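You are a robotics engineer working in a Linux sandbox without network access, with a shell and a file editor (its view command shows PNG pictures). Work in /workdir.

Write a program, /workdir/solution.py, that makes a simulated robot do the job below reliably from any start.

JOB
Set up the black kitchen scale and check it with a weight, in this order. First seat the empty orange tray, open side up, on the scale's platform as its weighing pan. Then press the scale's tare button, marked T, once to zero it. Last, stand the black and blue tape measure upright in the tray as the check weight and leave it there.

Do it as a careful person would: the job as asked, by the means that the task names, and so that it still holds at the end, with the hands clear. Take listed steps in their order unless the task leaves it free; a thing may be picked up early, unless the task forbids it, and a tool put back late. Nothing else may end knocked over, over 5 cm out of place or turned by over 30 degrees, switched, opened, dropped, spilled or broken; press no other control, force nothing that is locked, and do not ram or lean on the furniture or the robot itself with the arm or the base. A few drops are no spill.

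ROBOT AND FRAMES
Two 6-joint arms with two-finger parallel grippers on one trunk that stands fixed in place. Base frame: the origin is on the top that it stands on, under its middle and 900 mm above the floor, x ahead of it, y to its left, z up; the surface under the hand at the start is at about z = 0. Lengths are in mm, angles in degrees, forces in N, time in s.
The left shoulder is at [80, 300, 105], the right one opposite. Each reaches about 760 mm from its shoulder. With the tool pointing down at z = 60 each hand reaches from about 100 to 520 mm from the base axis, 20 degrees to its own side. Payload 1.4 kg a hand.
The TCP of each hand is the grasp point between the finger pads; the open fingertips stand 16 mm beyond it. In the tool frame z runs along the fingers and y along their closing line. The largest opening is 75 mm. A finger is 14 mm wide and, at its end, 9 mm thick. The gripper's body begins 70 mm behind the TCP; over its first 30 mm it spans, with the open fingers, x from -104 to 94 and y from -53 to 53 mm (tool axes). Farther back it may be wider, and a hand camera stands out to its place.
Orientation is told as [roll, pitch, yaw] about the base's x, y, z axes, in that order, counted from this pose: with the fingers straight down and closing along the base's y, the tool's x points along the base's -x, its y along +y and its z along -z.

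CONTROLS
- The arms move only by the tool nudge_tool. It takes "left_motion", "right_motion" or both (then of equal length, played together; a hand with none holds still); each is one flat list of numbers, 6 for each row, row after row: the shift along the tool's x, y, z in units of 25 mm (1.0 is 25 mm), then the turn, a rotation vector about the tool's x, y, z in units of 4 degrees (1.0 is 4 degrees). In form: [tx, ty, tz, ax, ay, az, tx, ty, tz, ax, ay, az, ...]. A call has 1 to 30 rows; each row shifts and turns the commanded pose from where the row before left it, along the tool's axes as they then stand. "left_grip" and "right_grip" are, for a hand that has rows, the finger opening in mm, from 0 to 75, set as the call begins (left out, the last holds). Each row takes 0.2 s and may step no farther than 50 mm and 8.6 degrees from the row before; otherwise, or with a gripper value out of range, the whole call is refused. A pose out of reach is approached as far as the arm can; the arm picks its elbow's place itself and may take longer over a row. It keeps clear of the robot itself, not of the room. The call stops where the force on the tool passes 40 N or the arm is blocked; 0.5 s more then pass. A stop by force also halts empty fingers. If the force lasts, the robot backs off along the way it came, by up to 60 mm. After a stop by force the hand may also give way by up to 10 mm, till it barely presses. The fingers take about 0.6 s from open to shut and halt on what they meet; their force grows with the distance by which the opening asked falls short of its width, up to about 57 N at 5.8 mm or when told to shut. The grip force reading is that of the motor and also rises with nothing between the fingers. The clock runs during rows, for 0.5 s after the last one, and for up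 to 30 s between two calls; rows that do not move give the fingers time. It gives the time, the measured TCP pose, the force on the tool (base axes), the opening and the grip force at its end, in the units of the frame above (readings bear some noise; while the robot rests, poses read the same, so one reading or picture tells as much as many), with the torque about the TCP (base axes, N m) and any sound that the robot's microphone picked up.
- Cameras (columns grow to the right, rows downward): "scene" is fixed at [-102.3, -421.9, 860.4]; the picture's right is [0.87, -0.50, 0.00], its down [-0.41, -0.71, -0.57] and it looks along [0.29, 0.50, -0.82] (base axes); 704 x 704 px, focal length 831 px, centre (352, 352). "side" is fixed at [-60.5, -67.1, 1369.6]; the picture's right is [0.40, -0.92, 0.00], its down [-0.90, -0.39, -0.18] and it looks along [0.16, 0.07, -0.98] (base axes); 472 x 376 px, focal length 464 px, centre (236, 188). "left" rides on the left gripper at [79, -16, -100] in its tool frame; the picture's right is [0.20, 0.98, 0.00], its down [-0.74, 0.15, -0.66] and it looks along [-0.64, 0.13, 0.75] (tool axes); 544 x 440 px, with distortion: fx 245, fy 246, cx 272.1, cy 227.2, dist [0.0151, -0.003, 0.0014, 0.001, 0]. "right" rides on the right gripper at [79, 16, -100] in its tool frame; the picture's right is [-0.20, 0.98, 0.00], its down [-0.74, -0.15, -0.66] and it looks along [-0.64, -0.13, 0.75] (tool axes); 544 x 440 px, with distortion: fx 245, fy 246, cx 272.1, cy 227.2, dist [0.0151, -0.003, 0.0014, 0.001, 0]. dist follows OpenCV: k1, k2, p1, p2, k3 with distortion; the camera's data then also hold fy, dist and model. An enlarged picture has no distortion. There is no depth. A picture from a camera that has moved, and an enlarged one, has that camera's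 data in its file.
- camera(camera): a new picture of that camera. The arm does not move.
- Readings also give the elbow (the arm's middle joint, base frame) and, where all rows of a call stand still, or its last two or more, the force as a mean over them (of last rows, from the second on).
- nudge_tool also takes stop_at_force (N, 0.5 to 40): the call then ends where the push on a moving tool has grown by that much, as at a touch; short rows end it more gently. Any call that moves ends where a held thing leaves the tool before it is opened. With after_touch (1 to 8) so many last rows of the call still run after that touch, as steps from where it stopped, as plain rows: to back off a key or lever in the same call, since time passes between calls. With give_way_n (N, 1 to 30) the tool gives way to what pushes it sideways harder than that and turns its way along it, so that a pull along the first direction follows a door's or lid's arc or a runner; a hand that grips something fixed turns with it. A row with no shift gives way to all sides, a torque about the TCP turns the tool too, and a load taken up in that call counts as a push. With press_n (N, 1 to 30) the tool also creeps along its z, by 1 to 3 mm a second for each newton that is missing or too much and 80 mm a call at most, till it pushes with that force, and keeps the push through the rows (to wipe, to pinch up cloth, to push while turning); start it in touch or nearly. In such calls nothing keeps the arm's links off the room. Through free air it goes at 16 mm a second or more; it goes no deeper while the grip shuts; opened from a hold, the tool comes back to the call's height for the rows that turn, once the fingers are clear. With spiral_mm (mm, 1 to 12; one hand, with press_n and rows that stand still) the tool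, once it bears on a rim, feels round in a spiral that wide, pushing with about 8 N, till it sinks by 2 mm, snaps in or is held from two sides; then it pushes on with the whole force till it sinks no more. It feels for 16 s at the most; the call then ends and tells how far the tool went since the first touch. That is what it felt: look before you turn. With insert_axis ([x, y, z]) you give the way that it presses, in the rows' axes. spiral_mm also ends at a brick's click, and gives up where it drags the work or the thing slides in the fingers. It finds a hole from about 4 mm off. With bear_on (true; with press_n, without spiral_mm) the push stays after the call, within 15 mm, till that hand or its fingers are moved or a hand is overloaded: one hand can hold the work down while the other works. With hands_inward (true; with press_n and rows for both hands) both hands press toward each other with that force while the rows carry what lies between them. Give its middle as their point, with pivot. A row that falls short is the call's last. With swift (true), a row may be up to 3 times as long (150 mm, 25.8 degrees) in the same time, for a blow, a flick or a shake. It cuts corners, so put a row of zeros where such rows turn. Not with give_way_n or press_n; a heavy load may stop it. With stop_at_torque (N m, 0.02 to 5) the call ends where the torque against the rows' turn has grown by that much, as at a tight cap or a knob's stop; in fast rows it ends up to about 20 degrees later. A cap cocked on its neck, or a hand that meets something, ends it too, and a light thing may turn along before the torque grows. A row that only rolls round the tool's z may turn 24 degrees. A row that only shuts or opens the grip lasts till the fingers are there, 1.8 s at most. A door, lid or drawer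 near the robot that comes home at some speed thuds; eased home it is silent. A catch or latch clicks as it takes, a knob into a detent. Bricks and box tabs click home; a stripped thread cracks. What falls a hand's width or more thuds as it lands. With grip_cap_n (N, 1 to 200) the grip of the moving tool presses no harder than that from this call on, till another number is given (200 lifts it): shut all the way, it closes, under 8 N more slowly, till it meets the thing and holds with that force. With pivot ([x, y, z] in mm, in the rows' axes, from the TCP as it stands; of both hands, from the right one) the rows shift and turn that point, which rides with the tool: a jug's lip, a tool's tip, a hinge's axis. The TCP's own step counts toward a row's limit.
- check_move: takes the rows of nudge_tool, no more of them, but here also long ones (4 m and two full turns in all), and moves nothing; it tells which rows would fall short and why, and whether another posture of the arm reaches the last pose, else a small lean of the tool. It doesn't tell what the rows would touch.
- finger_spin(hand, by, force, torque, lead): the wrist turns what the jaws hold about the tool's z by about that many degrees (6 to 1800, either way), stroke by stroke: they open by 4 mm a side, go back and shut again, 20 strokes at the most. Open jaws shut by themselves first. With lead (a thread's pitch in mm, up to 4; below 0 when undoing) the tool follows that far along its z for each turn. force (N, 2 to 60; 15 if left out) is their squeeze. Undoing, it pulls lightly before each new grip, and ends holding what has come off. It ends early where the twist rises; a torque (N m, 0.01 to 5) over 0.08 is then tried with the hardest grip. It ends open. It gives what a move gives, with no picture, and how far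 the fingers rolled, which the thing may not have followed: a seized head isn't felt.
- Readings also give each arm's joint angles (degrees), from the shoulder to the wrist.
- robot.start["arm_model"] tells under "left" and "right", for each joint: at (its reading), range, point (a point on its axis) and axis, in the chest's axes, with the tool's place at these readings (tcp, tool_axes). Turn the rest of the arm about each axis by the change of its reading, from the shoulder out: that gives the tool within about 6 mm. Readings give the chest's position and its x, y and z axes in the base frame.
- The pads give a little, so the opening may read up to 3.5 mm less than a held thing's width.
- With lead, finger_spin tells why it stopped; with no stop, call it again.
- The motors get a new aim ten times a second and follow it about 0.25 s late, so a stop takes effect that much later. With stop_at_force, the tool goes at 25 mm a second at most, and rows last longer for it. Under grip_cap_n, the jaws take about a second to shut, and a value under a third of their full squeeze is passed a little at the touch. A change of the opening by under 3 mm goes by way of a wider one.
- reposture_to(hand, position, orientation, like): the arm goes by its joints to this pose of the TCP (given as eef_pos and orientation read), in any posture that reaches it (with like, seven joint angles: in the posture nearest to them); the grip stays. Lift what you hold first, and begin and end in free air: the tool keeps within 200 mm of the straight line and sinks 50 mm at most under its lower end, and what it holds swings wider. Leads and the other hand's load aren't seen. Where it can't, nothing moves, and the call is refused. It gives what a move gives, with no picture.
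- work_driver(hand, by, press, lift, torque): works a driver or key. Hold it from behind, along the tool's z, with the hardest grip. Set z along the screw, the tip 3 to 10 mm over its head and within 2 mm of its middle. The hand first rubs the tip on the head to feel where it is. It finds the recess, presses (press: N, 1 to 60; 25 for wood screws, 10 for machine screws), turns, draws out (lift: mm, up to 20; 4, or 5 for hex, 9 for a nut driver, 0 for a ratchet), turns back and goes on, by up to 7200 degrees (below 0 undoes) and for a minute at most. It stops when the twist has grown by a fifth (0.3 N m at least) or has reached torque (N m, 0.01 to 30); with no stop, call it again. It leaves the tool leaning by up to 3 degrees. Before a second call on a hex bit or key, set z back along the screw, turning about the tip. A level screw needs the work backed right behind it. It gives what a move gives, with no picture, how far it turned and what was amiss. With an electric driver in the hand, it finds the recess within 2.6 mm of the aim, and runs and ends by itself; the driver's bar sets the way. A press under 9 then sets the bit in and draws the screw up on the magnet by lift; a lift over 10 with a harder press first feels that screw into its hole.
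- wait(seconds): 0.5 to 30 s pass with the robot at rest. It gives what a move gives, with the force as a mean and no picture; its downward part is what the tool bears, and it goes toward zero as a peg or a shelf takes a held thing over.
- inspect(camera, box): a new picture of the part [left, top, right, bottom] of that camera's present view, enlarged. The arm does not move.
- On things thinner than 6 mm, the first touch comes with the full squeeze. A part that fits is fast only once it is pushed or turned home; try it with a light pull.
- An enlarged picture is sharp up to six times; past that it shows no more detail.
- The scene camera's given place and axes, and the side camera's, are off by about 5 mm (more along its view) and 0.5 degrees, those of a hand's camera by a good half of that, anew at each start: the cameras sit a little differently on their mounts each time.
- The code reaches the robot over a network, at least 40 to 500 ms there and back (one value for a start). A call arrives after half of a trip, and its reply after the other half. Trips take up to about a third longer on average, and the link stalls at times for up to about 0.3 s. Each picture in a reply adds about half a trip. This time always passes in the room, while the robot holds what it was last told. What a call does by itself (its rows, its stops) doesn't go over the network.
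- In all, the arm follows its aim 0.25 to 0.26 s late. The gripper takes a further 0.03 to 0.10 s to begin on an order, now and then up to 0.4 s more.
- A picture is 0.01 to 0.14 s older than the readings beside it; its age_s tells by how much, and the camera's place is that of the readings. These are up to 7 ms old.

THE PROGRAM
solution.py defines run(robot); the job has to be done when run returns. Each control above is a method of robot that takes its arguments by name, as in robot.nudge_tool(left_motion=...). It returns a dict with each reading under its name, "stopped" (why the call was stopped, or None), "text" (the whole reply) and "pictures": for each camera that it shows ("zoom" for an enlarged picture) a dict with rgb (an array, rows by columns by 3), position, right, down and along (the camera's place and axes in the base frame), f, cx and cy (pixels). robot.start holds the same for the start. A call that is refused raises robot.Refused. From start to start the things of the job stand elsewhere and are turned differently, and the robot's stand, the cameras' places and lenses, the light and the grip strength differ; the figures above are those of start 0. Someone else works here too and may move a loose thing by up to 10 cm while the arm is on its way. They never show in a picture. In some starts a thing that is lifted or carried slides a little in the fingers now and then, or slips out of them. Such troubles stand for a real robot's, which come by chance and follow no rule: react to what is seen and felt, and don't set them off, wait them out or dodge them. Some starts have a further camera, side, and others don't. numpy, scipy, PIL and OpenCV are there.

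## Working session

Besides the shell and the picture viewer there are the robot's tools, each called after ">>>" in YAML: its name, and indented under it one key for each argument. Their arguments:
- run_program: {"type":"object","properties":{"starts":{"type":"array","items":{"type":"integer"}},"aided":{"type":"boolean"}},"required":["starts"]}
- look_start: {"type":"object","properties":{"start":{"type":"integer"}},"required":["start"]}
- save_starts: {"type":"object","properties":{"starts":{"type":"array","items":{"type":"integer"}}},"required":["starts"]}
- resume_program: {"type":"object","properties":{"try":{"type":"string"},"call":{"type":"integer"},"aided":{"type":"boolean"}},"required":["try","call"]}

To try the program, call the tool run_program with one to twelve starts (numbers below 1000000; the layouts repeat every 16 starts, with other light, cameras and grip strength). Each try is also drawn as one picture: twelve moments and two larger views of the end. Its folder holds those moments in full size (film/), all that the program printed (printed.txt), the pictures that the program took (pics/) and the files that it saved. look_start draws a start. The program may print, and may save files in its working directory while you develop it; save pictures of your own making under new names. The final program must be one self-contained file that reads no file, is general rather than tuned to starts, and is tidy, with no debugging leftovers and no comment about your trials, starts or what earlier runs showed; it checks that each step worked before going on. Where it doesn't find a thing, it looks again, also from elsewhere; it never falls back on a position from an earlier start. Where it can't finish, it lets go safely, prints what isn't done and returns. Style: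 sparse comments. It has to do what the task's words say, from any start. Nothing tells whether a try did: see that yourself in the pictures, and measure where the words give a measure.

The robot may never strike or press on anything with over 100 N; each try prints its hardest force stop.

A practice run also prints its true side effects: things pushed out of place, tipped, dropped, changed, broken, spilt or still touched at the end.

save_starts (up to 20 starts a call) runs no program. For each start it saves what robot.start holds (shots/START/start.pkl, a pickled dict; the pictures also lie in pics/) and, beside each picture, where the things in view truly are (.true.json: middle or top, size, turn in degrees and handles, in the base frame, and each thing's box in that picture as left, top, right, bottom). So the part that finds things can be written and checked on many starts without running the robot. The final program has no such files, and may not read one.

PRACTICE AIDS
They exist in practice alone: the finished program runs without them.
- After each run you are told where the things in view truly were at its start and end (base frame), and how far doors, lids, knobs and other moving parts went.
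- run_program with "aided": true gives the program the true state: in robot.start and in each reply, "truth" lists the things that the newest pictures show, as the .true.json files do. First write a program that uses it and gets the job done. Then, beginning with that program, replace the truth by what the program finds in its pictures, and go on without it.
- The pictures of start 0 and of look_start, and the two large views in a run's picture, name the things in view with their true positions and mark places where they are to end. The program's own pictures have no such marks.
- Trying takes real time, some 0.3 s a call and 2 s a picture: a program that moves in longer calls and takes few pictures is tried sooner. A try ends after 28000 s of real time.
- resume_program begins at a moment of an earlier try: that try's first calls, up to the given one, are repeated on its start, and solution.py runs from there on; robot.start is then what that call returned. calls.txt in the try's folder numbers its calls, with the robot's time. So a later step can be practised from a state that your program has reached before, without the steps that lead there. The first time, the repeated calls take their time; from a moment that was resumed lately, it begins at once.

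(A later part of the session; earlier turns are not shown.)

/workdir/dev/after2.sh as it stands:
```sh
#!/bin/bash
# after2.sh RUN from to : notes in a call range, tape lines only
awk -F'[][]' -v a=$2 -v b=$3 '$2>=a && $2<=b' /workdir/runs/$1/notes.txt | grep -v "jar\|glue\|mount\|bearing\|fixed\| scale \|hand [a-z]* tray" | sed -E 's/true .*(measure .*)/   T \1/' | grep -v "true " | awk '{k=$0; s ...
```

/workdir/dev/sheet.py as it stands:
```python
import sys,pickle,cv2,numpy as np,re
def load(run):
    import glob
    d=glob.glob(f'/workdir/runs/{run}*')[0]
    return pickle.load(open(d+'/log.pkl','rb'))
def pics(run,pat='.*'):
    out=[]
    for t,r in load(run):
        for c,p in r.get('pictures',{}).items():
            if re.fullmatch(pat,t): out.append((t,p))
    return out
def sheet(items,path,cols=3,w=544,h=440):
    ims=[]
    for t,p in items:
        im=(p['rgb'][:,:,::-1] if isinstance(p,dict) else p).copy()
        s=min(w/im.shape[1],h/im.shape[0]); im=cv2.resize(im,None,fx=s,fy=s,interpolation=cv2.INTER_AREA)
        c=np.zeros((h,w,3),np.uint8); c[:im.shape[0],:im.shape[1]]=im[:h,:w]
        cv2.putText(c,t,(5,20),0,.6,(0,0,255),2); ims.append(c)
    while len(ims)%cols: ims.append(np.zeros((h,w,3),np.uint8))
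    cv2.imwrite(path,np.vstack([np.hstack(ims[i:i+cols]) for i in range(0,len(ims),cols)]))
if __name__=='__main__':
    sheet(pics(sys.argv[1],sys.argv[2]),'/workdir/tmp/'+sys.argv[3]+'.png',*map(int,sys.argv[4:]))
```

>>> run_program:
  starts: [484,501,504,505,506,507,503,509]
  aided: true

```text
start 484: the program ran to its end; ended at 368 s after 149 calls; force stops 0; side effects: none; picture: runs/046_start484/film.png
truly, at the start (base frame, mm): printed tray middle [190.0, 109.0, 15.0], turned 0.0 degrees; kitchen scale pan top [448.0, 70.0, 18.0], turned -90.0 degrees; kitchen scale tare button middle [344.0, 15.0, 19.0], slid to -0.0 (shut 0.0, open 2.0); tape measure middle [26.0, -139.0, 33.0], turned -18.0 degrees; dryer heat dial middle [382.0, 300.0, 57.0], turned to 0.0 degrees (shut 0.0, open 180.0); printed block middle [400.0, -250.0, 18.0], turned -90.0 degrees; printed cup middle [400.0, -150.0, 38.0], turned -90.0 degrees; failed print middle [320.0, 303.0, 9.0], turned -90.0 degrees; printed knob middle [300.0, -175.0, 13.0], turned 132.0 degrees; glass cleaner bottle middle [430.0, -370.0, 112.0], turned 110.0 degrees; dryer lid middle [533.0, 360.0, 98.0], turned to -0.0 degrees (shut 0.0, open 100.0); dryer start button middle [385.0, 430.0, 53.0], slid to -0.0 (shut 0.0, open 2.0); spool dryer middle [509.0, 360.0, 46.0], turned -90.0 degrees; sponge middle [460.0, 198.0, 16.0]; lid middle [410.0, -50.0, 94.0], turned -90.0 degrees; scorched coaster middle [300.0, 215.0, 3.0], turned -82.0 degrees
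truly, at the end (base frame, mm): printed tray middle [437.0, 74.0, 33.0], turned -89.0 degrees; kitchen scale pan top [448.0, 70.0, 18.0], turned -90.0 degrees; kitchen scale tare button middle [344.0, 15.0, 19.0], slid to -0.0 (shut 0.0, open 2.0); tape measure middle [440.0, 84.0, 55.0], turned 90.0 degrees; pair of laser goggles middle [249.0, 414.0, 25.0], turned -86.0 degrees; plywood coaster middle [175.0, 530.0, 3.0], turned -87.0 degrees; cleaning cloth middle [248.0, -322.0, 1.0]; clip lever middle [337.0, 499.0, 10.0], turned to -0.0 degrees (shut 0.0, open 35.0); glass cleaner bottle trigger middle [440.0, -399.0, 180.0], turned to -0.0 degrees (shut 0.0, open 20.0); dryer start button middle [385.0, 430.0, 53.0], slid to -0.0 (shut 0.0, open 2.0); binder clip middle [334.0, 497.0, 5.0], turned -60.0 degrees; glue stick cap middle [180.0, 230.0, 79.0], turned -90.0 degrees; clip lever middle [151.0, 287.0, 10.0], turned to -0.0 degrees (shut 0.0, open 35.0); glass cleaner bottle middle [430.0, -370.0, 112.0], turned 110.0 degrees; glue stick middle [180.0, 230.0, 39.0], turned -90.0 degrees; failed print middle [320.0, 303.0, 9.0], turned -90.0 degrees
truly, parts that move: kitchen scale tare button slides from 0 (shut) to 2 (open) mm: -0 at the start, -0 to -0 on the way, -0 at the end; dryer heat dial turns from 0 (shut) to 180 (open) degrees: 0 at the start, 0 to 0 on the way, 0 at the end; dryer lid turns from 0 (shut) to 100 (open) degrees: -0 at the start, -0 to -0 on the way, -0 at the end; dryer start button slides from 0 (shut) to 2 (open) mm: -0 at the start, -0 to -0 on the way, -0 at the end; glass cleaner bottle trigger turns from 0 (shut) to 20 (open) degrees: -0 at the start, -0 to -0 on the way, -0 at the end; clip lever turns from 0 (shut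) to 35 (open) degrees: -0 at the start, -0 to -0 on the way, -0 at the end; clip lever turns from 0 (shut) to 35 (open) degrees: -0 at the start, -0 to -0 on the way, -0 at the end; clip lever turns from 0 (shut) to 35 (open) degrees: -0 at the start, -0 to -0 on the way, -0 at the end
Done.

start 501: the program ran to its end; ended at 195 s after 82 calls; force stops 0; side effects: none; picture: runs/046_start501/film.png
truly, at the start (base frame, mm): printed tray middle [240.0, 109.0, 15.0], turned 0.0 degrees; kitchen scale pan top [498.0, 70.0, 18.0], turned -90.0 degrees; kitchen scale tare button middle [394.0, 15.0, 19.0], slid to -0.0 (shut 0.0, open 2.0); tape measure middle [72.0, -76.0, 33.0], turned -18.0 degrees; dryer heat dial middle [432.0, 300.0, 57.0], turned to 0.0 degrees (shut 0.0, open 180.0); failed print middle [370.0, 303.0, 9.0], turned -90.0 degrees; printed knob middle [350.0, -175.0, 13.0], turned 132.0 degrees; printed block middle [450.0, -250.0, 18.0], turned -90.0 degrees; printed cup middle [450.0, -150.0, 38.0], turned -90.0 degrees; dryer start button middle [435.0, 430.0, 53.0], slid to -0.0 (shut 0.0, open 2.0); scorched coaster middle [350.0, 215.0, 3.0], turned -82.0 degrees; glass cleaner bottle middle [480.0, -370.0, 112.0], turned 110.0 degrees; printed cube middle [270.0, -185.0, 10.0], turned 95.0 degrees; spool dryer middle [559.0, 360.0, 46.0], turned -90.0 degrees; sponge middle [510.0, 198.0, 16.0]; cleaning cloth middle [298.0, -322.0, 1.0]
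truly, at the end (base frame, mm): printed tray middle [499.0, 73.0, 33.0], turned -90.0 degrees; kitchen scale pan top [498.0, 70.0, 18.0], turned -90.0 degrees; kitchen scale tare button middle [394.0, 15.0, 19.0], slid to -0.0 (shut 0.0, open 2.0); tape measure middle [511.0, 66.0, 55.0], turned -16.0 degrees; pair of laser goggles middle [299.0, 414.0, 25.0], turned -86.0 degrees; plywood coaster middle [225.0, 530.0, 3.0], turned -87.0 degrees; clip lever middle [201.0, 287.0, 10.0], turned to -0.0 degrees (shut 0.0, open 35.0); binder clip middle [201.0, 284.0, 5.0], turned 10.0 degrees; glue stick cap middle [230.0, 230.0, 79.0], turned -90.0 degrees; cleaning cloth middle [298.0, -322.0, 1.0]; engraver mains cord middle [322.0, 611.0, 21.0]; clip lever middle [387.0, 499.0, 10.0], turned to -0.0 degrees (shut 0.0, open 35.0); glue stick middle [230.0, 230.0, 39.0], turned -90.0 degrees; engraver power switch middle [237.0, 705.0, 52.0], turned to -12.0 degrees (shut -12.0, open 12.0); binder clip middle [384.0, 497.0, 5.0], turned -60.0 degrees; dryer start button middle [435.0, 430.0, 53.0], slid to -0.0 (shut 0.0, open 2.0)
truly, parts that move: kitchen scale tare button slides from 0 (shut) to 2 (open) mm: -0 at the start, -0 to -0 on the way, -0 at the end; dryer heat dial turns from 0 (shut) to 180 (open) degrees: 0 at the start, 0 to 0 on the way, 0 at the end; dryer start button slides from 0 (shut) to 2 (open) mm: -0 at the start, -0 to -0 on the way, -0 at the end; glass cleaner bottle trigger turns from 0 (shut) to 20 (open) degrees: -0 at the start, -0 to -0 on the way, -0 at the end; clip lever turns from 0 (shut) to 35 (open) degrees: -0 at the start, -0 to -0 on the way, -0 at the end; engraver power switch turns from -12 (shut) to 12 (open) degrees: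 -12 at the start, -12 to -12 on the way, -12 at the end; clip lever turns from 0 (shut) to 35 (open) degrees: -0 at the start, -0 to -0 on the way, -0 at the end; clip lever turns from 0 (shut) to 35 (open) degrees: -0 at the start, -0 to -0 on the way, -0 at the end
Done.

start 504: the program ran to its end; ended at 173 s after 75 calls; force stops 0; side effects: none; picture: runs/046_start504/film.png
truly, at the start (base frame, mm): printed tray middle [240.0, 109.0, 15.0], turned 0.0 degrees; kitchen scale pan top [498.0, 70.0, 18.0], turned -90.0 degrees; kitchen scale tare button middle [394.0, 15.0, 19.0], slid to -0.0 (shut 0.0, open 2.0); tape measure middle [106.0, -31.0, 33.0], turned -161.0 degrees; dryer heat dial middle [432.0, 300.0, 57.0], turned to 0.0 degrees (shut 0.0, open 180.0); failed print middle [370.0, 303.0, 9.0], turned -90.0 degrees; printed knob middle [350.0, -175.0, 13.0], turned 132.0 degrees; printed block middle [450.0, -250.0, 18.0], turned -90.0 degrees; printed cup middle [450.0, -150.0, 38.0], turned -90.0 degrees; dryer start button middle [435.0, 430.0, 53.0], slid to -0.0 (shut 0.0, open 2.0); scorched coaster middle [350.0, 215.0, 3.0], turned -82.0 degrees; printed cube middle [270.0, -185.0, 10.0], turned 95.0 degrees; glass cleaner bottle middle [480.0, -370.0, 112.0], turned 110.0 degrees; lid middle [460.0, -50.0, 94.0], turned -90.0 degrees; glue stick cap middle [230.0, 230.0, 79.0], turned -90.0 degrees; sponge middle [510.0, 198.0, 16.0]
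truly, at the end (base frame, mm): printed tray middle [499.0, 72.0, 33.0], turned -90.0 degrees; kitchen scale pan top [498.0, 70.0, 18.0], turned -90.0 degrees; kitchen scale tare button middle [394.0, 15.0, 19.0], slid to -0.0 (shut 0.0, open 2.0); tape measure middle [511.0, 75.0, 55.0], turned 15.0 degrees; pair of laser goggles middle [299.0, 414.0, 25.0], turned -86.0 degrees; plywood coaster middle [225.0, 530.0, 3.0], turned -87.0 degrees; clip lever middle [201.0, 287.0, 10.0], turned to -0.0 degrees (shut 0.0, open 35.0); engraver mains cord middle [322.0, 611.0, 21.0]; binder clip middle [201.0, 284.0, 5.0], turned 10.0 degrees; glue stick cap middle [230.0, 230.0, 79.0], turned -90.0 degrees; cleaning cloth middle [298.0, -322.0, 1.0]; clip lever middle [387.0, 499.0, 10.0], turned to -0.0 degrees (shut 0.0, open 35.0); binder clip middle [384.0, 497.0, 5.0], turned -60.0 degrees; glue stick middle [230.0, 230.0, 39.0], turned -90.0 degrees; dryer start button middle [435.0, 430.0, 53.0], slid to -0.0 (shut 0.0, open 2.0); failed print middle [370.0, 303.0, 9.0], turned -90.0 degrees
truly, parts that move: kitchen scale tare button slides from 0 (shut) to 2 (open) mm: -0 at the start, -0 to -0 on the way, -0 at the end; dryer heat dial turns from 0 (shut) to 180 (open) degrees: 0 at the start, 0 to 0 on the way, 0 at the end; dryer start button slides from 0 (shut) to 2 (open) mm: -0 at the start, -0 to -0 on the way, -0 at the end; glass cleaner bottle trigger turns from 0 (shut) to 20 (open) degrees: -0 at the start, -0 to -0 on the way, -0 at the end; clip lever turns from 0 (shut) to 35 (open) degrees: -0 at the start, -0 to -0 on the way, -0 at the end; clip lever turns from 0 (shut) to 35 (open) degrees: -0 at the start, -0 to -0 on the way, -0 at the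 end; clip lever turns from 0 (shut) to 35 (open) degrees: -0 at the start, -0 to -0 on the way, -0 at the end; dryer lid turns from 0 (shut) to 100 (open) degrees: -0 at the start, -0 to -0 on the way, -0 at the end
Done.

start 505: the program ran to its end; ended at 253 s after 100 calls; force stops 0; side effects: none; picture: runs/046_start505/film.png
truly, at the start (base frame, mm): printed tray middle [240.0, 59.0, 15.0], turned 0.0 degrees; kitchen scale pan top [498.0, 20.0, 18.0], turned -90.0 degrees; kitchen scale tare button middle [394.0, -35.0, 19.0], slid to -0.0 (shut 0.0, open 2.0); tape measure middle [113.0, 44.0, 33.0], turned 2.0 degrees; dryer heat dial middle [432.0, 250.0, 57.0], turned to 0.0 degrees (shut 0.0, open 180.0); dryer start button middle [435.0, 380.0, 53.0], slid to -0.0 (shut 0.0, open 2.0); printed block middle [450.0, -300.0, 18.0], turned -90.0 degrees; failed print middle [370.0, 253.0, 9.0], turned -90.0 degrees; printed knob middle [350.0, -225.0, 13.0], turned 132.0 degrees; glass cleaner bottle middle [480.0, -420.0, 112.0], turned 110.0 degrees; printed cup middle [450.0, -200.0, 38.0], turned -90.0 degrees; cleaning cloth middle [298.0, -372.0, 1.0]; spool dryer middle [559.0, 310.0, 46.0], turned -90.0 degrees; glass cleaner bottle trigger middle [490.0, -449.0, 180.0], turned to -0.0 degrees (shut 0.0, open 20.0); printed cube middle [270.0, -235.0, 10.0], turned 95.0 degrees; pair of laser goggles middle [299.0, 364.0, 25.0], turned -86.0 degrees
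truly, at the end (base frame, mm): printed tray middle [495.0, 20.0, 33.0], turned -90.0 degrees; kitchen scale pan top [498.0, 20.0, 18.0], turned -90.0 degrees; kitchen scale tare button middle [394.0, -35.0, 19.0], slid to -0.0 (shut 0.0, open 2.0); tape measure middle [500.0, 21.0, 55.0], turned -15.0 degrees; plywood coaster middle [225.0, 480.0, 3.0], turned -87.0 degrees; pair of laser goggles middle [299.0, 364.0, 25.0], turned -86.0 degrees; engraver power switch middle [237.0, 655.0, 52.0], turned to -12.0 degrees (shut -12.0, open 12.0); engraver mains cord middle [322.0, 561.0, 21.0]; cleaning cloth middle [298.0, -372.0, 1.0]; clip lever middle [387.0, 449.0, 10.0], turned to -0.0 degrees (shut 0.0, open 35.0); binder clip middle [384.0, 447.0, 5.0], turned -60.0 degrees; engraver start button middle [238.0, 720.0, 53.0], slid to -0.0 (shut 0.0, open 2.0); clip lever middle [201.0, 237.0, 10.0], turned to -0.0 degrees (shut 0.0, open 35.0); dryer start button middle [435.0, 380.0, 53.0], slid to -0.0 (shut 0.0, open 2.0); printed cube middle [210.0, -235.0, 10.0], turned 58.0 degrees; glue stick cap middle [230.0, 180.0, 79.0], turned -90.0 degrees
truly, parts that move: kitchen scale tare button slides from 0 (shut) to 2 (open) mm: -0 at the start, -0 to -0 on the way, -0 at the end; dryer heat dial turns from 0 (shut) to 180 (open) degrees: 0 at the start, 0 to 0 on the way, 0 at the end; dryer start button slides from 0 (shut) to 2 (open) mm: -0 at the start, -0 to -0 on the way, -0 at the end; glass cleaner bottle trigger turns from 0 (shut) to 20 (open) degrees: -0 at the start, -0 to -0 on the way, -0 at the end; engraver power switch turns from -12 (shut) to 12 (open) degrees: -12 at the start, -12 to -12 on the way, -12 at the end; clip lever turns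 from 0 (shut) to 35 (open) degrees: -0 at the start, -0 to -0 on the way, -0 at the end; engraver start button slides from 0 (shut) to 2 (open) mm: -0 at the start, -0 to -0 on the way, -0 at the end; clip lever turns from 0 (shut) to 35 (open) degrees: -0 at the start, -0 to -0 on the way, -0 at the end
Done.

start 506: the program ran to its end; ended at 848 s after 282 calls; force stops 0; side effects: gear white was pushed out of place; picture: runs/046_start506/film.png
truly, at the start (base frame, mm): printed tray middle [240.0, 109.0, 15.0], turned 0.0 degrees; kitchen scale pan top [498.0, 70.0, 18.0], turned -90.0 degrees; kitchen scale tare button middle [394.0, 15.0, 19.0], slid to -0.0 (shut 0.0, open 2.0); tape measure middle [82.0, -119.0, 33.0], turned 27.0 degrees; dryer heat dial middle [432.0, 300.0, 57.0], turned to 0.0 degrees (shut 0.0, open 180.0); failed print middle [370.0, 303.0, 9.0], turned -90.0 degrees; printed knob middle [350.0, -175.0, 13.0], turned 132.0 degrees; printed block middle [450.0, -250.0, 18.0], turned -90.0 degrees; printed cup middle [450.0, -150.0, 38.0], turned -90.0 degrees; scorched coaster middle [350.0, 215.0, 3.0], turned -82.0 degrees; dryer start button middle [435.0, 430.0, 53.0], slid to -0.0 (shut 0.0, open 2.0); glass cleaner bottle middle [480.0, -370.0, 112.0], turned 110.0 degrees; printed cube middle [270.0, -185.0, 10.0], turned 95.0 degrees; sponge middle [510.0, 198.0, 16.0]; spool dryer middle [559.0, 360.0, 46.0], turned -90.0 degrees; glue stick cap middle [230.0, 230.0, 79.0], turned -90.0 degrees
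truly, at the end (base frame, mm): printed tray middle [498.0, 69.0, 33.0], turned -90.0 degrees; kitchen scale pan top [498.0, 70.0, 18.0], turned -90.0 degrees; kitchen scale tare button middle [394.0, 15.0, 19.0], slid to -0.0 (shut 0.0, open 2.0); tape measure middle [493.0, 67.0, 55.0], turned -89.0 degrees; pair of laser goggles middle [299.0, 414.0, 25.0], turned -86.0 degrees; plywood coaster middle [225.0, 530.0, 3.0], turned -87.0 degrees; clip lever middle [201.0, 287.0, 10.0], turned to -0.0 degrees (shut 0.0, open 35.0); glue stick cap middle [230.0, 230.0, 79.0], turned -90.0 degrees; binder clip middle [201.0, 284.0, 5.0], turned 10.0 degrees; engraver mains cord middle [322.0, 611.0, 21.0]; cleaning cloth middle [298.0, -322.0, 1.0]; clip lever middle [387.0, 499.0, 10.0], turned to -0.0 degrees (shut 0.0, open 35.0); glue stick middle [230.0, 230.0, 39.0], turned -90.0 degrees; binder clip middle [384.0, 497.0, 5.0], turned -60.0 degrees; dryer start button middle [435.0, 430.0, 53.0], slid to -0.0 (shut 0.0, open 2.0); glass cleaner bottle trigger middle [490.0, -399.0, 180.0], turned to -0.0 degrees (shut 0.0, open 20.0)
truly, parts that move: kitchen scale tare button slides from 0 (shut) to 2 (open) mm: -0 at the start, -0 to -0 on the way, -0 at the end; dryer heat dial turns from 0 (shut) to 180 (open) degrees: 0 at the start, 0 to 0 on the way, 0 at the end; dryer start button slides from 0 (shut) to 2 (open) mm: -0 at the start, -0 to -0 on the way, -0 at the end; glass cleaner bottle trigger turns from 0 (shut) to 20 (open) degrees: -0 at the start, -0 to -0 on the way, -0 at the end; clip lever turns from 0 (shut) to 35 (open) degrees: -0 at the start, -0 to -0 on the way, -0 at the end; clip lever turns from 0 (shut) to 35 (open) degrees: -0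 at the start, -0 to -0 on the way, -0 at the end; clip lever turns from 0 (shut) to 35 (open) degrees: -0 at the start, -0 to -0 on the way, -0 at the end; dryer lid turns from 0 (shut) to 100 (open) degrees: -0 at the start, -0 to -0 on the way, -0 at the end
Setback: the tape measure slipped out of the fingers.
Setback: the tape measure slipped out of the fingers.
Setback: the left arm was stopped: stopped in row 6 (left hand): the force on the tool changed by as much as was asked; the commanded pose now lies on the row's line, as far along as the tool got.
Setback: the left arm was stopped: stopped in row 6 (left hand): the force on the tool changed by as much as was asked; the commanded pose now lies on the row's line, as far along as the tool got.
Setback: the left arm was stopped: stopped in row 6 (left hand): the force on the tool changed by as much as was asked; the commanded pose now lies on the row's line, as far along as the tool got.
Setback: the left arm was stopped: stopped in row 4 (left hand): the force on the tool changed by as much as was asked; the commanded pose now lies on the row's line, as far along as the tool got.
Setback: the left arm was stopped: stopped in row 6 (left hand): the force on the tool changed by as much as was asked; the commanded pose now lies on the row's line, as far along as the tool got.
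Setback: the left arm was stopped: stopped in row 3 (left hand): the force on the tool changed by as much as was asked; the commanded pose now lies on the row's line, as far along as the tool got.
Setback: the left arm was stopped: stopped in row 5 (left hand): the force on the tool changed by as much as was asked; the commanded pose now lies on the row's line, as far along as the tool got.
Setback: the left arm was stopped: stopped in row 4 (left hand): the force on the tool changed by as much as was asked; the commanded pose now lies on the row's line, as far along as the tool got.
Setback: the tray is not where it was.
Done.

start 507: the program ran to its end; ended at 233 s after 93 calls; force stops 0; side effects: none; picture: runs/046_start507/film.png
truly, at the start (base frame, mm): printed tray middle [240.0, 159.0, 15.0], turned 0.0 degrees; kitchen scale pan top [498.0, 120.0, 18.0], turned -90.0 degrees; kitchen scale tare button middle [394.0, 65.0, 19.0], slid to -0.0 (shut 0.0, open 2.0); tape measure middle [83.0, -7.0, 33.0], turned -84.0 degrees; dryer heat dial middle [432.0, 350.0, 57.0], turned to 0.0 degrees (shut 0.0, open 180.0); failed print middle [370.0, 353.0, 9.0], turned -90.0 degrees; scorched coaster middle [350.0, 265.0, 3.0], turned -82.0 degrees; cleaning cloth middle [298.0, -272.0, 1.0]; sponge middle [510.0, 248.0, 16.0]; glue stick cap middle [230.0, 280.0, 79.0], turned -90.0 degrees; glass cleaner bottle middle [480.0, -320.0, 112.0], turned 110.0 degrees; glue stick middle [230.0, 280.0, 39.0], turned -90.0 degrees; dryer start button middle [435.0, 480.0, 53.0], slid to -0.0 (shut 0.0, open 2.0); glass cleaner bottle trigger middle [490.0, -349.0, 180.0], turned to -0.0 degrees (shut 0.0, open 20.0); spool dryer middle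 [559.0, 410.0, 46.0], turned -90.0 degrees; printed cube middle [270.0, -135.0, 10.0], turned 95.0 degrees
truly, at the end (base frame, mm): printed tray middle [505.0, 116.0, 33.0], turned -91.0 degrees; kitchen scale pan top [498.0, 120.0, 18.0], turned -90.0 degrees; kitchen scale tare button middle [394.0, 65.0, 19.0], slid to -0.0 (shut 0.0, open 2.0); tape measure middle [510.0, 115.0, 55.0], turned 0.0 degrees; pair of laser goggles middle [299.0, 464.0, 25.0], turned -86.0 degrees; glue stick cap middle [230.0, 280.0, 79.0], turned -90.0 degrees; clip lever middle [201.0, 337.0, 10.0], turned to -0.0 degrees (shut 0.0, open 35.0); binder clip middle [201.0, 334.0, 5.0], turned 10.0 degrees; glue stick middle [230.0, 280.0, 39.0], turned -90.0 degrees; failed print middle [370.0, 353.0, 9.0], turned -90.0 degrees; dryer heat dial middle [432.0, 350.0, 57.0], turned to 0.0 degrees (shut 0.0, open 180.0); scorched coaster middle [350.0, 265.0, 3.0], turned -82.0 degrees; cleaning cloth middle [298.0, -272.0, 1.0]; glass cleaner bottle trigger middle [490.0, -349.0, 180.0], turned to -0.0 degrees (shut 0.0, open 20.0); glass cleaner bottle middle [480.0, -320.0, 112.0], turned 110.0 degrees; spool dryer middle [559.0, 410.0, 46.0], turned -90.0 degrees
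truly, parts that move: kitchen scale tare button slides from 0 (shut) to 2 (open) mm: -0 at the start, -0 to -0 on the way, -0 at the end; dryer heat dial turns from 0 (shut) to 180 (open) degrees: 0 at the start, 0 to 0 on the way, 0 at the end; dryer start button slides from 0 (shut) to 2 (open) mm: -0 at the start, -0 to -0 on the way, -0 at the end; glass cleaner bottle trigger turns from 0 (shut) to 20 (open) degrees: -0 at the start, -0 to -0 on the way, -0 at the end; clip lever turns from 0 (shut) to 35 (open) degrees: -0 at the start, -0 to -0 on the way, -0 at the end; clip lever turns from 0 (shut) to 35 (open) degrees: -0 at the start, -0 to -0 on the way, -0 at the end; clip lever turns from 0 (shut) to 35 (open) degrees: -0 at the start, -0 to -0 on the way, -0 at the end; dryer lid turns from 0 (shut) to 100 (open) degrees: -0 at the start, -0 to -0 on the way, -0 at the end
Done.

start 503: the program ran to its end; ended at 199 s after 85 calls; force stops 0; side effects: none; picture: runs/046_start503/film.png
truly, at the start (base frame, mm): printed tray middle [212.0, -369.0, 15.0], turned -177.0 degrees; kitchen scale pan top [498.0, -430.0, 18.0], turned -90.0 degrees; kitchen scale tare button middle [394.0, -485.0, 19.0], slid to -0.0 (shut 0.0, open 2.0); tape measure middle [-10.0, -550.0, 33.0], turned 166.0 degrees; engraver start button middle [238.0, 270.0, 53.0], slid to -0.0 (shut 0.0, open 2.0); printed bracket middle [220.0, -545.0, 20.0], turned -16.0 degrees; laser head middle [441.0, 265.0, 147.0], slid to -0.0 (shut 0.0, open 310.0); engraver power switch middle [237.0, 205.0, 52.0], turned to -12.0 degrees (shut -12.0, open 12.0); printed gear middle [220.0, -475.0, 4.0], turned -90.0 degrees; sanding block middle [240.0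, -620.0, 15.0], turned -10.0 degrees; printed cube middle [210.0, -685.0, 10.0], turned 58.0 degrees; printed gear middle [295.0, -490.0, 4.0], turned -53.0 degrees; printed bracket middle [325.0, -565.0, 20.0], turned 21.0 degrees; engraver gantry middle [452.0, 436.0, 117.0], slid to -0.0 (shut -80.0, open 110.0); printed cube middle [270.0, -685.0, 10.0], turned 95.0 degrees; engraver mains cord middle [322.0, 111.0, 21.0]
truly, at the end (base frame, mm): printed tray middle [496.0, -429.0, 33.0], turned 90.0 degrees; kitchen scale pan top [498.0, -430.0, 18.0], turned -90.0 degrees; kitchen scale tare button middle [394.0, -485.0, 19.0], slid to -0.0 (shut 0.0, open 2.0); tape measure middle [497.0, -425.0, 55.0], turned 16.0 degrees; printed gear middle [220.0, -475.0, 4.0], turned -90.0 degrees; printed bracket middle [220.0, -545.0, 20.0], turned -16.0 degrees; printed gear middle [295.0, -490.0, 4.0], turned -53.0 degrees; glue stick cap middle [230.0, -270.0, 79.0], turned -90.0 degrees; sanding block middle [240.0, -620.0, 15.0], turned -10.0 degrees; engraver start button middle [238.0, 270.0, 53.0], slid to -0.0 (shut 0.0, open 2.0); printed bracket middle [325.0, -565.0, 20.0], turned 21.0 degrees; glue stick middle [230.0, -270.0, 39.0], turned -90.0 degrees; engraver gantry middle [452.0, 436.0, 117.0], slid to -0.0 (shut -80.0, open 110.0); printed cube middle [210.0, -685.0, 10.0], turned 58.0 degrees; printed cube middle [270.0, -685.0, 10.0], turned 95.0 degrees; engraver power switch middle [237.0, 205.0, 52.0], turned to -12.0 degrees (shut -12.0, open 12.0)
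truly, parts that move: kitchen scale tare button slides from 0 (shut) to 2 (open) mm: -0 at the start, -0 to -0 on the way, -0 at the end; engraver start button slides from 0 (shut) to 2 (open) mm: -0 at the start, -0 to -0 on the way, -0 at the end; laser head slides from 0 (shut) to 310 (open) mm: -0 at the start, -0 to -0 on the way, -0 at the end; engraver power switch turns from -12 (shut) to 12 (open) degrees: -12 at the start, -12 to -12 on the way, -12 at the end; engraver gantry slides from -80 (shut) to 110 (open) mm: -0 at the start, -0 to -0 on the way, -0 at the end; dryer heat dial turns from 0 (shut) to 180 (open) degrees: 0 at the start, 0 to 0 on the way, 0 at the end; clip lever turns from 0 (shut) to 35 (open) degrees: -0 at the start, -0 to -0 on the way, -0 at the end; dryer lid turns from 0 (shut) to 100 (open) degrees: -0 at the start, -0 to -0 on the way, -0 at the end
Done.

start 509: the program ran to its end; ended at 197 s after 81 calls; force stops 0; side effects: none; picture: runs/046_start509/film.png
truly, at the start (base frame, mm): printed tray middle [240.0, 109.0, 15.0], turned 0.0 degrees; kitchen scale pan top [498.0, 70.0, 18.0], turned -90.0 degrees; kitchen scale tare button middle [394.0, 15.0, 19.0], slid to -0.0 (shut 0.0, open 2.0); tape measure middle [81.0, -111.0, 33.0], turned 0.0 degrees; dryer heat dial middle [432.0, 300.0, 57.0], turned to 0.0 degrees (shut 0.0, open 180.0); failed print middle [370.0, 303.0, 9.0], turned -90.0 degrees; printed knob middle [350.0, -175.0, 13.0], turned 132.0 degrees; printed block middle [450.0, -250.0, 18.0], turned -90.0 degrees; printed cup middle [450.0, -150.0, 38.0], turned -90.0 degrees; scorched coaster middle [350.0, 215.0, 3.0], turned -82.0 degrees; dryer start button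 middle [435.0, 430.0, 53.0], slid to -0.0 (shut 0.0, open 2.0); glass cleaner bottle middle [480.0, -370.0, 112.0], turned 110.0 degrees; printed cube middle [270.0, -185.0, 10.0], turned 95.0 degrees; sponge middle [510.0, 198.0, 16.0]; cleaning cloth middle [298.0, -322.0, 1.0]; glue stick cap middle [230.0, 230.0, 79.0], turned -90.0 degrees
truly, at the end (base frame, mm): printed tray middle [502.0, 74.0, 33.0], turned -90.0 degrees; kitchen scale pan top [498.0, 70.0, 18.0], turned -90.0 degrees; kitchen scale tare button middle [394.0, 15.0, 19.0], slid to -0.0 (shut 0.0, open 2.0); tape measure middle [499.0, 76.0, 55.0], turned -16.0 degrees; pair of laser goggles middle [299.0, 414.0, 25.0], turned -86.0 degrees; plywood coaster middle [225.0, 530.0, 3.0], turned -87.0 degrees; clip lever middle [201.0, 287.0, 10.0], turned to -0.0 degrees (shut 0.0, open 35.0); glue stick cap middle [230.0, 230.0, 79.0], turned -90.0 degrees; cleaning cloth middle [298.0, -322.0, 1.0]; engraver mains cord middle [322.0, 611.0, 21.0]; glue stick middle [230.0, 230.0, 39.0], turned -90.0 degrees; failed print middle [370.0, 303.0, 9.0], turned -90.0 degrees; glass cleaner bottle trigger middle [490.0, -399.0, 180.0], turned to -0.0 degrees (shut 0.0, open 20.0); printed cube middle [210.0, -185.0, 10.0], turned 58.0 degrees; dryer heat dial middle [432.0, 300.0, 57.0], turned to 0.0 degrees (shut 0.0, open 180.0); glass cleaner bottle middle [480.0, -370.0, 112.0], turned 110.0 degrees
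truly, parts that move: kitchen scale tare button slides from 0 (shut) to 2 (open) mm: -0 at the start, -0 to -0 on the way, -0 at the end; dryer heat dial turns from 0 (shut) to 180 (open) degrees: 0 at the start, 0 to 0 on the way, 0 at the end; dryer start button slides from 0 (shut) to 2 (open) mm: -0 at the start, -0 to -0 on the way, -0 at the end; glass cleaner bottle trigger turns from 0 (shut) to 20 (open) degrees: -0 at the start, -0 to -0 on the way, -0 at the end; clip lever turns from 0 (shut) to 35 (open) degrees: -0 at the start, -0 to -0 on the way, -0 at the end; engraver power switch turns from -12 (shut) to 12 (open) degrees: -12 at the start, -12 to -12 on the way, -12 at the end; clip lever turns from 0 (shut) to 35 (open) degrees: -0 at the start, -0 to -0 on the way, -0 at the end; clip lever turns from 0 (shut) to 35 (open) degrees: -0 at the start, -0 to -0 on the way, -0 at the end
Done.
```

```bash
cd /workdir/runs; for s in 484 501 504 505 506 507 503 509; do grep stance 046_start$s/notes.txt | awk -v s=$s '{k=$1; n[k]++; if(n[k]<=2){if($6>u[k])u[k]=$6} else if($6>e[k])e[k]=$6} END{for(k in n) printf "%s %s up %.0f edge %.0f ratio %.2f\n", s,k,u[k],e[k],e[k]/u[k]}'; done; ../dev/after2.sh 046_start506 48 290 | grep -v "stance\|state" | sed 's/the commanded pose.*//; s/tape measure //' | cut -c1-140 | head -120
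```

```text
484 [141] up 337 edge 229 ratio 0.68
484 [87] up 151 edge 326 ratio 2.16
501 [74] up 245 edge 176 ratio 0.72
504 [71] up 261 edge 182 ratio 0.70
505 [96] up 262 edge 189 ratio 0.72
506 [278] up 394 edge 268 ratio 0.68
507 [85] up 298 edge 214 ratio 0.72
503 [75] up 289 edge 192 ratio 0.66
509 [72] up 285 edge 194 ratio 0.68
[49]       T measure [82, -119, 33] 27 1
[50] digits [1]
[50] plan left 34.60 25.00 hold [ 0.  0. 42.] yaw 180 tilt 25 gap 68.0 seat [0. 0. 3.] -105 0
[53] hand left 4.26 sup 0.97 len 222/58 at [  84.1 -128.2    0.1] yaw 27.2 lean 0.1
[55] hand left 0.53 sup 0.94 len 215/58 at [  83.3 -128.3    0. ] yaw 27.3 lean 0.0
[58] gripped 31.20 [-1.4 -0.7 44. ]
[60] ! stopped in row 1 (left hand): the held thing left the tool; 
[60] SETBACK the slipped out of the fingers
[64]       T measure [93, -114, 33] 29 1
[64] hand left 0.74 sup 0.97 len 171/171 at [  94.7 -133.2    0. ] yaw 30.6 lean 0.1
[64] plan left 34.60 25.00 hold [ 0.  0. 42.] yaw 180 tilt 25 gap 68.0 seat [0. 0. 3.] -105 0
[66] hand left 1.90 sup 0.94 len 223/60 at [  94.9 -131.8    0. ] yaw 30.1 lean 0.1
[68] hand left 0.48 sup 0.94 len 219/58 at [  94.2 -131.3    0. ] yaw 29.9 lean 0.0
[70] gripped 31.90 [ 0.1  0.2 41.6]
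[73] ! stopped in row 6 (left hand): the held thing left the tool; 
[73] SETBACK the slipped out of the fingers
[77]       T measure [157, 27, 16] 63 90
[77] hand left 7.54 sup 0.27 len 66/15 at [191.7  11.7  -0. ] yaw 87.1 lean 0.0
[77] search left 1.74 sup 0.88 len 254/154 at [187.1  -1.   17. ] yaw 63.1 lean 90.1
[77] plan right 28.21 25.00 hold [ 0.  -9.  32.5] yaw 0 tilt -0 gap 75.0 seat [254.  126.2  17. ] 150 90
[82] hand right 5.06 sup 0.95 len 220/131 at [187.1   0.6  17. ] yaw 63.5 lean 90.1
[85] hand right 1.58 sup 0.96 len 240/146 at [187.4   2.2  17.1] yaw 63.7 lean 90.1
[88] gripped 66.10 [ -0.9 -10.4  32.4]
[96] set down [-0.1 -0.2  1.1] [1.2, 5.4, 4.0]
[101]       T measure [229, 108, 16] 149 90
[101] hand right 0.68 sup 0.99 len 242/164 at [251.  116.7  17. ] yaw 150.7 lean 90.1
[101] plan left -32.50 9.35 hold [ -0.  -11.6  29.4] yaw 90 tilt 70 gap 75.0 seat [-0.  -9.9  7.8] -0 18
[107] hand left 5.09 sup 0.97 len 283/179 at [249.8 117.1  17. ] yaw 150.2 lean 90.1
[109] hand left 0.64 sup 1.00 len 288/177 at [249.5 116.7  17. ] yaw 150.2 lean 90.1
[111] ! stopped in row 6 (left hand): the force on the tool changed by as much as was asked; 
[111] SETBACK the left arm was stopped: stopped in row 6 (left hand): the force on the tool changed by as much as was asked; 
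[113] plan left -72.11 9.53 hold [ -0.  -11.6  29.4] yaw 90 tilt 70 gap 75.0 seat [-0.  -9.9  7.8] -0 18
[115] hand left 0.52 sup 0.98 len 285/181 at [248.7 116.1  17. ] yaw 150.4 lean 90.1
[118] hand left 0.89 sup 1.00 len 292/179 at [248.8 116.4  17. ] yaw 150.4 lean 90.1
[119] ! stopped in row 6 (left hand): the force on the tool changed by as much as was asked; 
[119] SETBACK the left arm was stopped: stopped in row 6 (left hand): the force on the tool changed by as much as was asked; 
[121] plan left -110.21 14.51 hold [ -0.  -16.6  29.4] yaw 90 tilt 70 gap 75.0 seat [-0.  -9.9  7.8] -0 18
[123] hand left 0.38 sup 0.98 len 283/181 at [248.5 115.7  17. ] yaw 150.6 lean 90.1
[126] hand left 0.56 sup 0.99 len 289/179 at [248.9 116.   17. ] yaw 150.8 lean 90.1
[128] ! stopped in row 6 (left hand): the force on the tool changed by as much as was asked; 
[128] SETBACK the left arm was stopped: stopped in row 6 (left hand): the force on the tool changed by as much as was asked; 
[130] plan left -143.21 4.56 hold [-0.  -6.6 29.4] yaw 90 tilt 70 gap 75.0 seat [-0.  -9.9  7.8] -0 18
[132] hand left 0.36 sup 0.97 len 285/179 at [248.5 115.3  17. ] yaw 150.9 lean 90.1
[135] hand left 0.64 sup 0.99 len 290/179 at [248.9 115.8  17. ] yaw 151.1 lean 90.1
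[136] ! stopped in row 4 (left hand): the force on the tool changed by as much as was asked; 
[136] SETBACK the left arm was stopped: stopped in row 4 (left hand): the force on the tool changed by as much as was asked; 
[138] plan left -181.93 14.56 hold [ -0.  -16.6  29.4] yaw 90 tilt 70 gap 75.0 seat [-0.  -9.9  7.8] -0 18
[140] hand left 0.56 sup 0.98 len 283/179 at [248.5 114.7  17. ] yaw 151.0 lean 90.1
[143] hand left 0.46 sup 0.99 len 289/179 at [248.9 115.   17. ] yaw 151.2 lean 90.1
[144] ! stopped in row 6 (left hand): the force on the tool changed by as much as was asked; 
[144] SETBACK the left arm was stopped: stopped in row 6 (left hand): the force on the tool changed by as much as was asked; 
[146] plan left -214.30 4.57 hold [-0.  -6.6 29.4] yaw 90 tilt 70 gap 75.0 seat [-0.  -9.9  7.8] -0 18
[148] hand left 0.71 sup 0.97 len 285/181 at [248.  114.1  17. ] yaw 151.3 lean 90.1
[151] hand left 1.03 sup 1.00 len 294/181 at [248.6 114.9  17. ] yaw 151.4 lean 90.1
[153] ! stopped in row 3 (left hand): the force on the tool changed by as much as was asked; 
[153] SETBACK the left arm was stopped: stopped in row 3 (left hand): the force on the tool changed by as much as was asked; 
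[155] plan left -253.44 12.55 hold [ -0.  -16.6  29.4] yaw 90 tilt 70 gap 75.0 seat [-0.  -9.9  7.8] -0 18
[157] hand left 0.31 sup 0.98 len 287/179 at [248.5 114.4  17.1] yaw 151.6 lean 90.1
[159] hand left 0.30 sup 0.99 len 289/179 at [248.9 114.6  17. ] yaw 151.7 lean 90.1
[160] ! stopped in row 5 (left hand): the force on the tool changed by as much as was asked; 
[160] SETBACK the left arm was stopped: stopped in row 5 (left hand): the force on the tool changed by as much as was asked; 
[162] plan left -285.43 4.61 hold [-0.  -6.6 29.4] yaw 90 tilt 70 gap 75.0 seat [-0.  -9.9  7.8] -0 18
[164] hand left 0.49 sup 0.97 len 286/181 at [248.3 113.9  17. ] yaw 151.7 lean 90.1
[166] hand left 0.63 sup 1.00 len 292/181 at [248.9 114.5  17. ] yaw 151.7 lean 90.1
[168] ! stopped in row 4 (left hand): the force on the tool changed by as much as was asked; 
[168] SETBACK the left arm was stopped: stopped in row 4 (left hand): the force on the tool changed by as much as was asked; 
[170] plan left -324.32 12.60 hold [ -0.  -16.6  29.4] yaw 90 tilt 70 gap 75.0 seat [-0.  -9.9  7.8] -0 18
[172] hand left 0.26 sup 0.99 len 284/179 at [248.5 113.9  17. ] yaw 151.8 lean 90.1
[174] hand left 0.20 sup 0.99 len 287/179 at [248.8 114.   17. ] yaw 151.8 lean 90.0
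[176] hand left 0.69 sup 1.00 len 284/176 at [248.9 115.1  17. ] yaw 151.9 lean 90.0
[180] gripped 71.50 [ -4.  -17.   29.7]
[194]       T measure [467, 56, 60] -94 20
[194] SETBACK the tray is not where it was
[194] seat [248.8 114.6  15.5] 151.65 80.03
[210] set down [1.7 2.1 8.3] [-1.9, 1.9, 6.3]
[215]       T measure [239, 124, 16] 149 90
[217] hand left 1.78 sup 0.97 len 269/174 at [251.3 138.6  17. ] yaw 146.1 lean 90.1
[217] plan left tray 17.14 13.52 hold [ -0. -53.  31.] yaw -0 tilt 25 gap 32.0 seat [14.5  0.  18. ] -90 0
[225] gripped 1.80 [ -0.5 -52.3  33.9]
[227] held left tray [ 2.6  0.9  1.5 -0.6 -1.  -0.1] gap 1.8 sup 0.99 len 288/0 at [531.   57.1  56. ] yaw -91.8 lean 1.2
[229] held left tray [ 0.6 -0.   0.3  0.2 -0.1 -0. ] gap 1.8 sup 0.99 len 290/0 at [492.1  61.2  58.3] yaw -91.7 lean 0.5
[233] set down [ 2.8 -1.1  1.3] [1.7, -0.6, 0.2]
[240] digits [1]
[240] plan left -156.65 11.50 hold [ -0.  -11.6  29.4] yaw 90 tilt 70 gap 75.0 seat [-0.  -9.9  7.8] -0 18
[243] hand left 1.93 sup 0.98 len 283/181 at [249.8 138.4  17.1] yaw 147.0 lean 90.1
[246] hand left 0.85 sup 0.98 len 287/176 at [249.4 138.5  17. ] yaw 147.6 lean 90.1
[248] hand left 0.77 sup 1.00 len 285/177 at [249.6 138.7  17. ] yaw 148.0 lean 90.0
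[252] gripped 71.60 [  0.4 -11.8  28.6]
[267]       T measure [494, 58, 94] -90 20
[269]       T measure [516, 79, 100] -87 19
[272] set down [ 3.7 -1.4 10.8] [0.9, -1.2, 2.2]
[276]       T measure [493, 67, 55] -89 1
[276] hand left 0.65 sup 1.00 len 176/201 at [491.3  59.4  21.1] yaw -91.1 lean 0.1
[278] hand left 0.75 sup 1.00 len 189/205 at [491.1  59.2  21.1] yaw -90.7 lean 0.1
[281] ring scene ring 0 sup 0.95 len 114/0 at [ 2.8 -9.9 -0. ] yaw -0.3 lean 0.0
```

```bash
cd /workdir/dev; cat shots.py calls.py; python3 shots.py 046_start506 101-111; python3 calls.py 046_start506 109-113;  python3 calls.py 046_start506 176-196
```

```text
import sys,glob,pickle
import sheet as S
L=pickle.load(open(glob.glob(f'/workdir/runs/{sys.argv[1]}*')[0]+'/log.pkl','rb'))
lo,hi=map(int,sys.argv[2].split('-')); a=list(map(int,sys.argv[3:])) or [4,400,324]
S.sheet([(f'{i+1} {c}',p) for i,(n,k,r) in enumerate(L) if lo<=i+1<=hi for c,p in r.get('pictures',{}).items()],'/workdir/tmp/a.png',*a)
import sys,glob,pickle,numpy as np
np.set_printoptions(precision=1,suppress=True,linewidth=200)
L=pickle.load(open(glob.glob(f'/workdir/runs/{sys.argv[1]}*')[0]+'/log.pkl','rb'))
lo,hi=map(int,sys.argv[2].split('-'))
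for i,(n,k,r) in enumerate(L):
    if lo<=i+1<=hi and 'time_s' in r:
        s='left' if 'left_motion' in k or k.get('hand')=='left' else 'right'
        m=np.reshape(k.get(s+'_motion',np.zeros(6)),(-1,6))
        print(i+1,s[0],'t',r['time_s'],'rows',len(m),m[:,:3].sum(0)*25,{a:b for a,b in k.items() if 'motion' not in a},'pos',r[s+'_eef_pos'],r[s+'_orientation'],'F',r[s+'_contact_force'],'gap',r[s+'_finger_gap'],r[s+'_gripper_force'],r['stopped'] or '')
110 l t 317.6 rows 1 [-2.4 -2.5  0.9] {} pos [192.9, 51.0, 59.4] [0.0, 18.7, -120.2] F [-1.5, 3.9, -0.4] gap 74.8 0.0 
111 l t 320.1 rows 6 [ 1.7 -1.6 34.3] {'stop_at_force': 16} pos [195.3, 59.7, 38.8] [0.2, 18.3, -120.0] F [-1.5, 2.7, 1.8] gap 74.8 0.0 stopped in row 6 (left hand): the force on the tool changed by as much as was asked; the commanded pose now lies on the row's line, as far along as the tool got
112 l t 321.9 rows 4 [0. 0. 0.] {'left_grip': 74.8} pos [195.3, 59.7, 38.9] [0.2, 18.3, -119.9] F [-0.6, 1.2, 2.6] gap 74.8 0.1 
113 l t 323.8 rows 5 [ -1.5  -0.1 -49.8] {} pos [188.4, 44.3, 84.0] [-0.3, 18.5, -120.4] F [0.2, 3.0, -1.0] gap 74.8 0.1 
177 l t 599.3 rows 1 [-2.5 -1.2  2.4] {} pos [197.6, 65.0, 26.1] [-2.1, 25.0, -120.0] F [-3.5, 0.3, 7.5] gap 75.0 0.0 
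178 l t 600.5 rows 1 [-2.7 -1.5  1.5] {} pos [197.3, 65.1, 25.6] [-1.9, 24.8, -119.9] F [-1.3, -4.0, 11.9] gap 75.0 0.1 
179 l t 603.1 rows 7 [31.8 -0.3 16.1] {'stop_at_force': 16} pos [216.7, 94.0, 24.3] [-1.4, 24.1, -119.8] F [-3.9, -5.1, 15.6] gap 75.0 0.2 
180 l t 605.0 rows 4 [0. 0. 0.] {'left_grip': 0.0} pos [217.3, 94.4, 24.4] [-1.5, 24.4, -120.0] F [-2.7, -1.3, 14.4] gap 71.5 59.1 
181 l t 607.2 rows 6 [ 22.2   1.4 -55.2] {} pos [214.3, 85.6, 68.1] [-3.9, 20.4, -120.2] F [0.7, -0.7, -5.1] gap 71.5 59.2 
182 l t 610.8 rows 2 [  8.7  14.  -14.9] {} pos [229.8, 81.5, 85.2] [-3.2, 14.9, -110.7] F [0.7, -1.4, -3.8] gap 71.5 59.2 
183 l t 612.2 rows 2 [  4.7  14.6 -14.8] {} pos [245.7, 77.8, 100.8] [-2.3, 9.5, -99.9] F [-0.5, 0.9, -3.8] gap 71.5 58.9 
184 l t 613.5 rows 2 [  0.3  14.4 -16. ] {} pos [261.1, 74.7, 116.4] [-1.5, 4.5, -90.0] F [-2.4, 2.3, -4.7] gap 71.5 58.5 
185 l t 614.9 rows 2 [ -4.   16.8 -12.3] {} pos [277.6, 72.9, 127.6] [-1.2, -0.6, -79.9] F [0.9, 0.2, -4.5] gap 71.5 58.8 
186 l t 616.4 rows 2 [-11.9  21.6  -2.5] {} pos [301.1, 67.2, 132.1] [-0.6, -6.7, -70.1] F [2.6, -2.8, -1.2] gap 69.9 51.5 
187 l t 617.8 rows 2 [-13.4  19.6   2. ] {} pos [323.1, 62.8, 130.4] [-0.4, -12.0, -60.8] F [-1.7, 0.8, -4.4] gap 69.9 51.5 
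188 l t 619.1 rows 2 [-17.2  18.8   0.3] {} pos [346.4, 58.6, 134.1] [0.1, -17.7, -50.8] F [3.9, -3.9, -1.4] gap 69.9 52.0 
189 l t 620.8 rows 2 [-19.1  16.6   5.3] {} pos [371.8, 54.7, 135.9] [0.5, -23.3, -41.2] F [-4.8, 2.5, -4.1] gap 67.8 58.2 
190 l t 622.2 rows 2 [-17.6  11.6   9.2] {} pos [393.9, 52.2, 133.6] [1.2, -28.8, -32.1] F [4.3, -2.9, -0.6] gap 67.8 58.7 
191 l t 623.6 rows 2 [-9.1  6.8 22.1] {} pos [412.8, 50.1, 118.1] [1.6, -34.8, -22.7] F [3.6, -2.6, -1.5] gap 67.8 58.5 
192 l t 624.9 rows 2 [-8.   3.3 23.1] {} pos [431.6, 46.1, 105.8] [1.9, -41.3, -13.6] F [1.3, -2.0, -1.2] gap 67.8 57.9 
193 l t 626.3 rows 2 [-3.8  2.3 26. ] {} pos [453.1, 46.0, 90.0] [2.6, -47.0, -4.9] F [1.9, -2.0, -0.9] gap 67.8 58.3 
195 l t 633.1 rows 2 [  9.6   1.4 -20.2] {} pos [433.5, 47.3, 95.9] [2.2, -41.8, -13.5] F [2.9, -2.3, -2.5] gap 67.8 58.0 
196 l t 634.5 rows 2 [ 10.9  -0.5 -21.6] {} pos [411.8, 54.0, 104.4] [1.9, -35.2, -23.7] F [2.6, -2.4, -2.0] gap 66.5 50.1 
```

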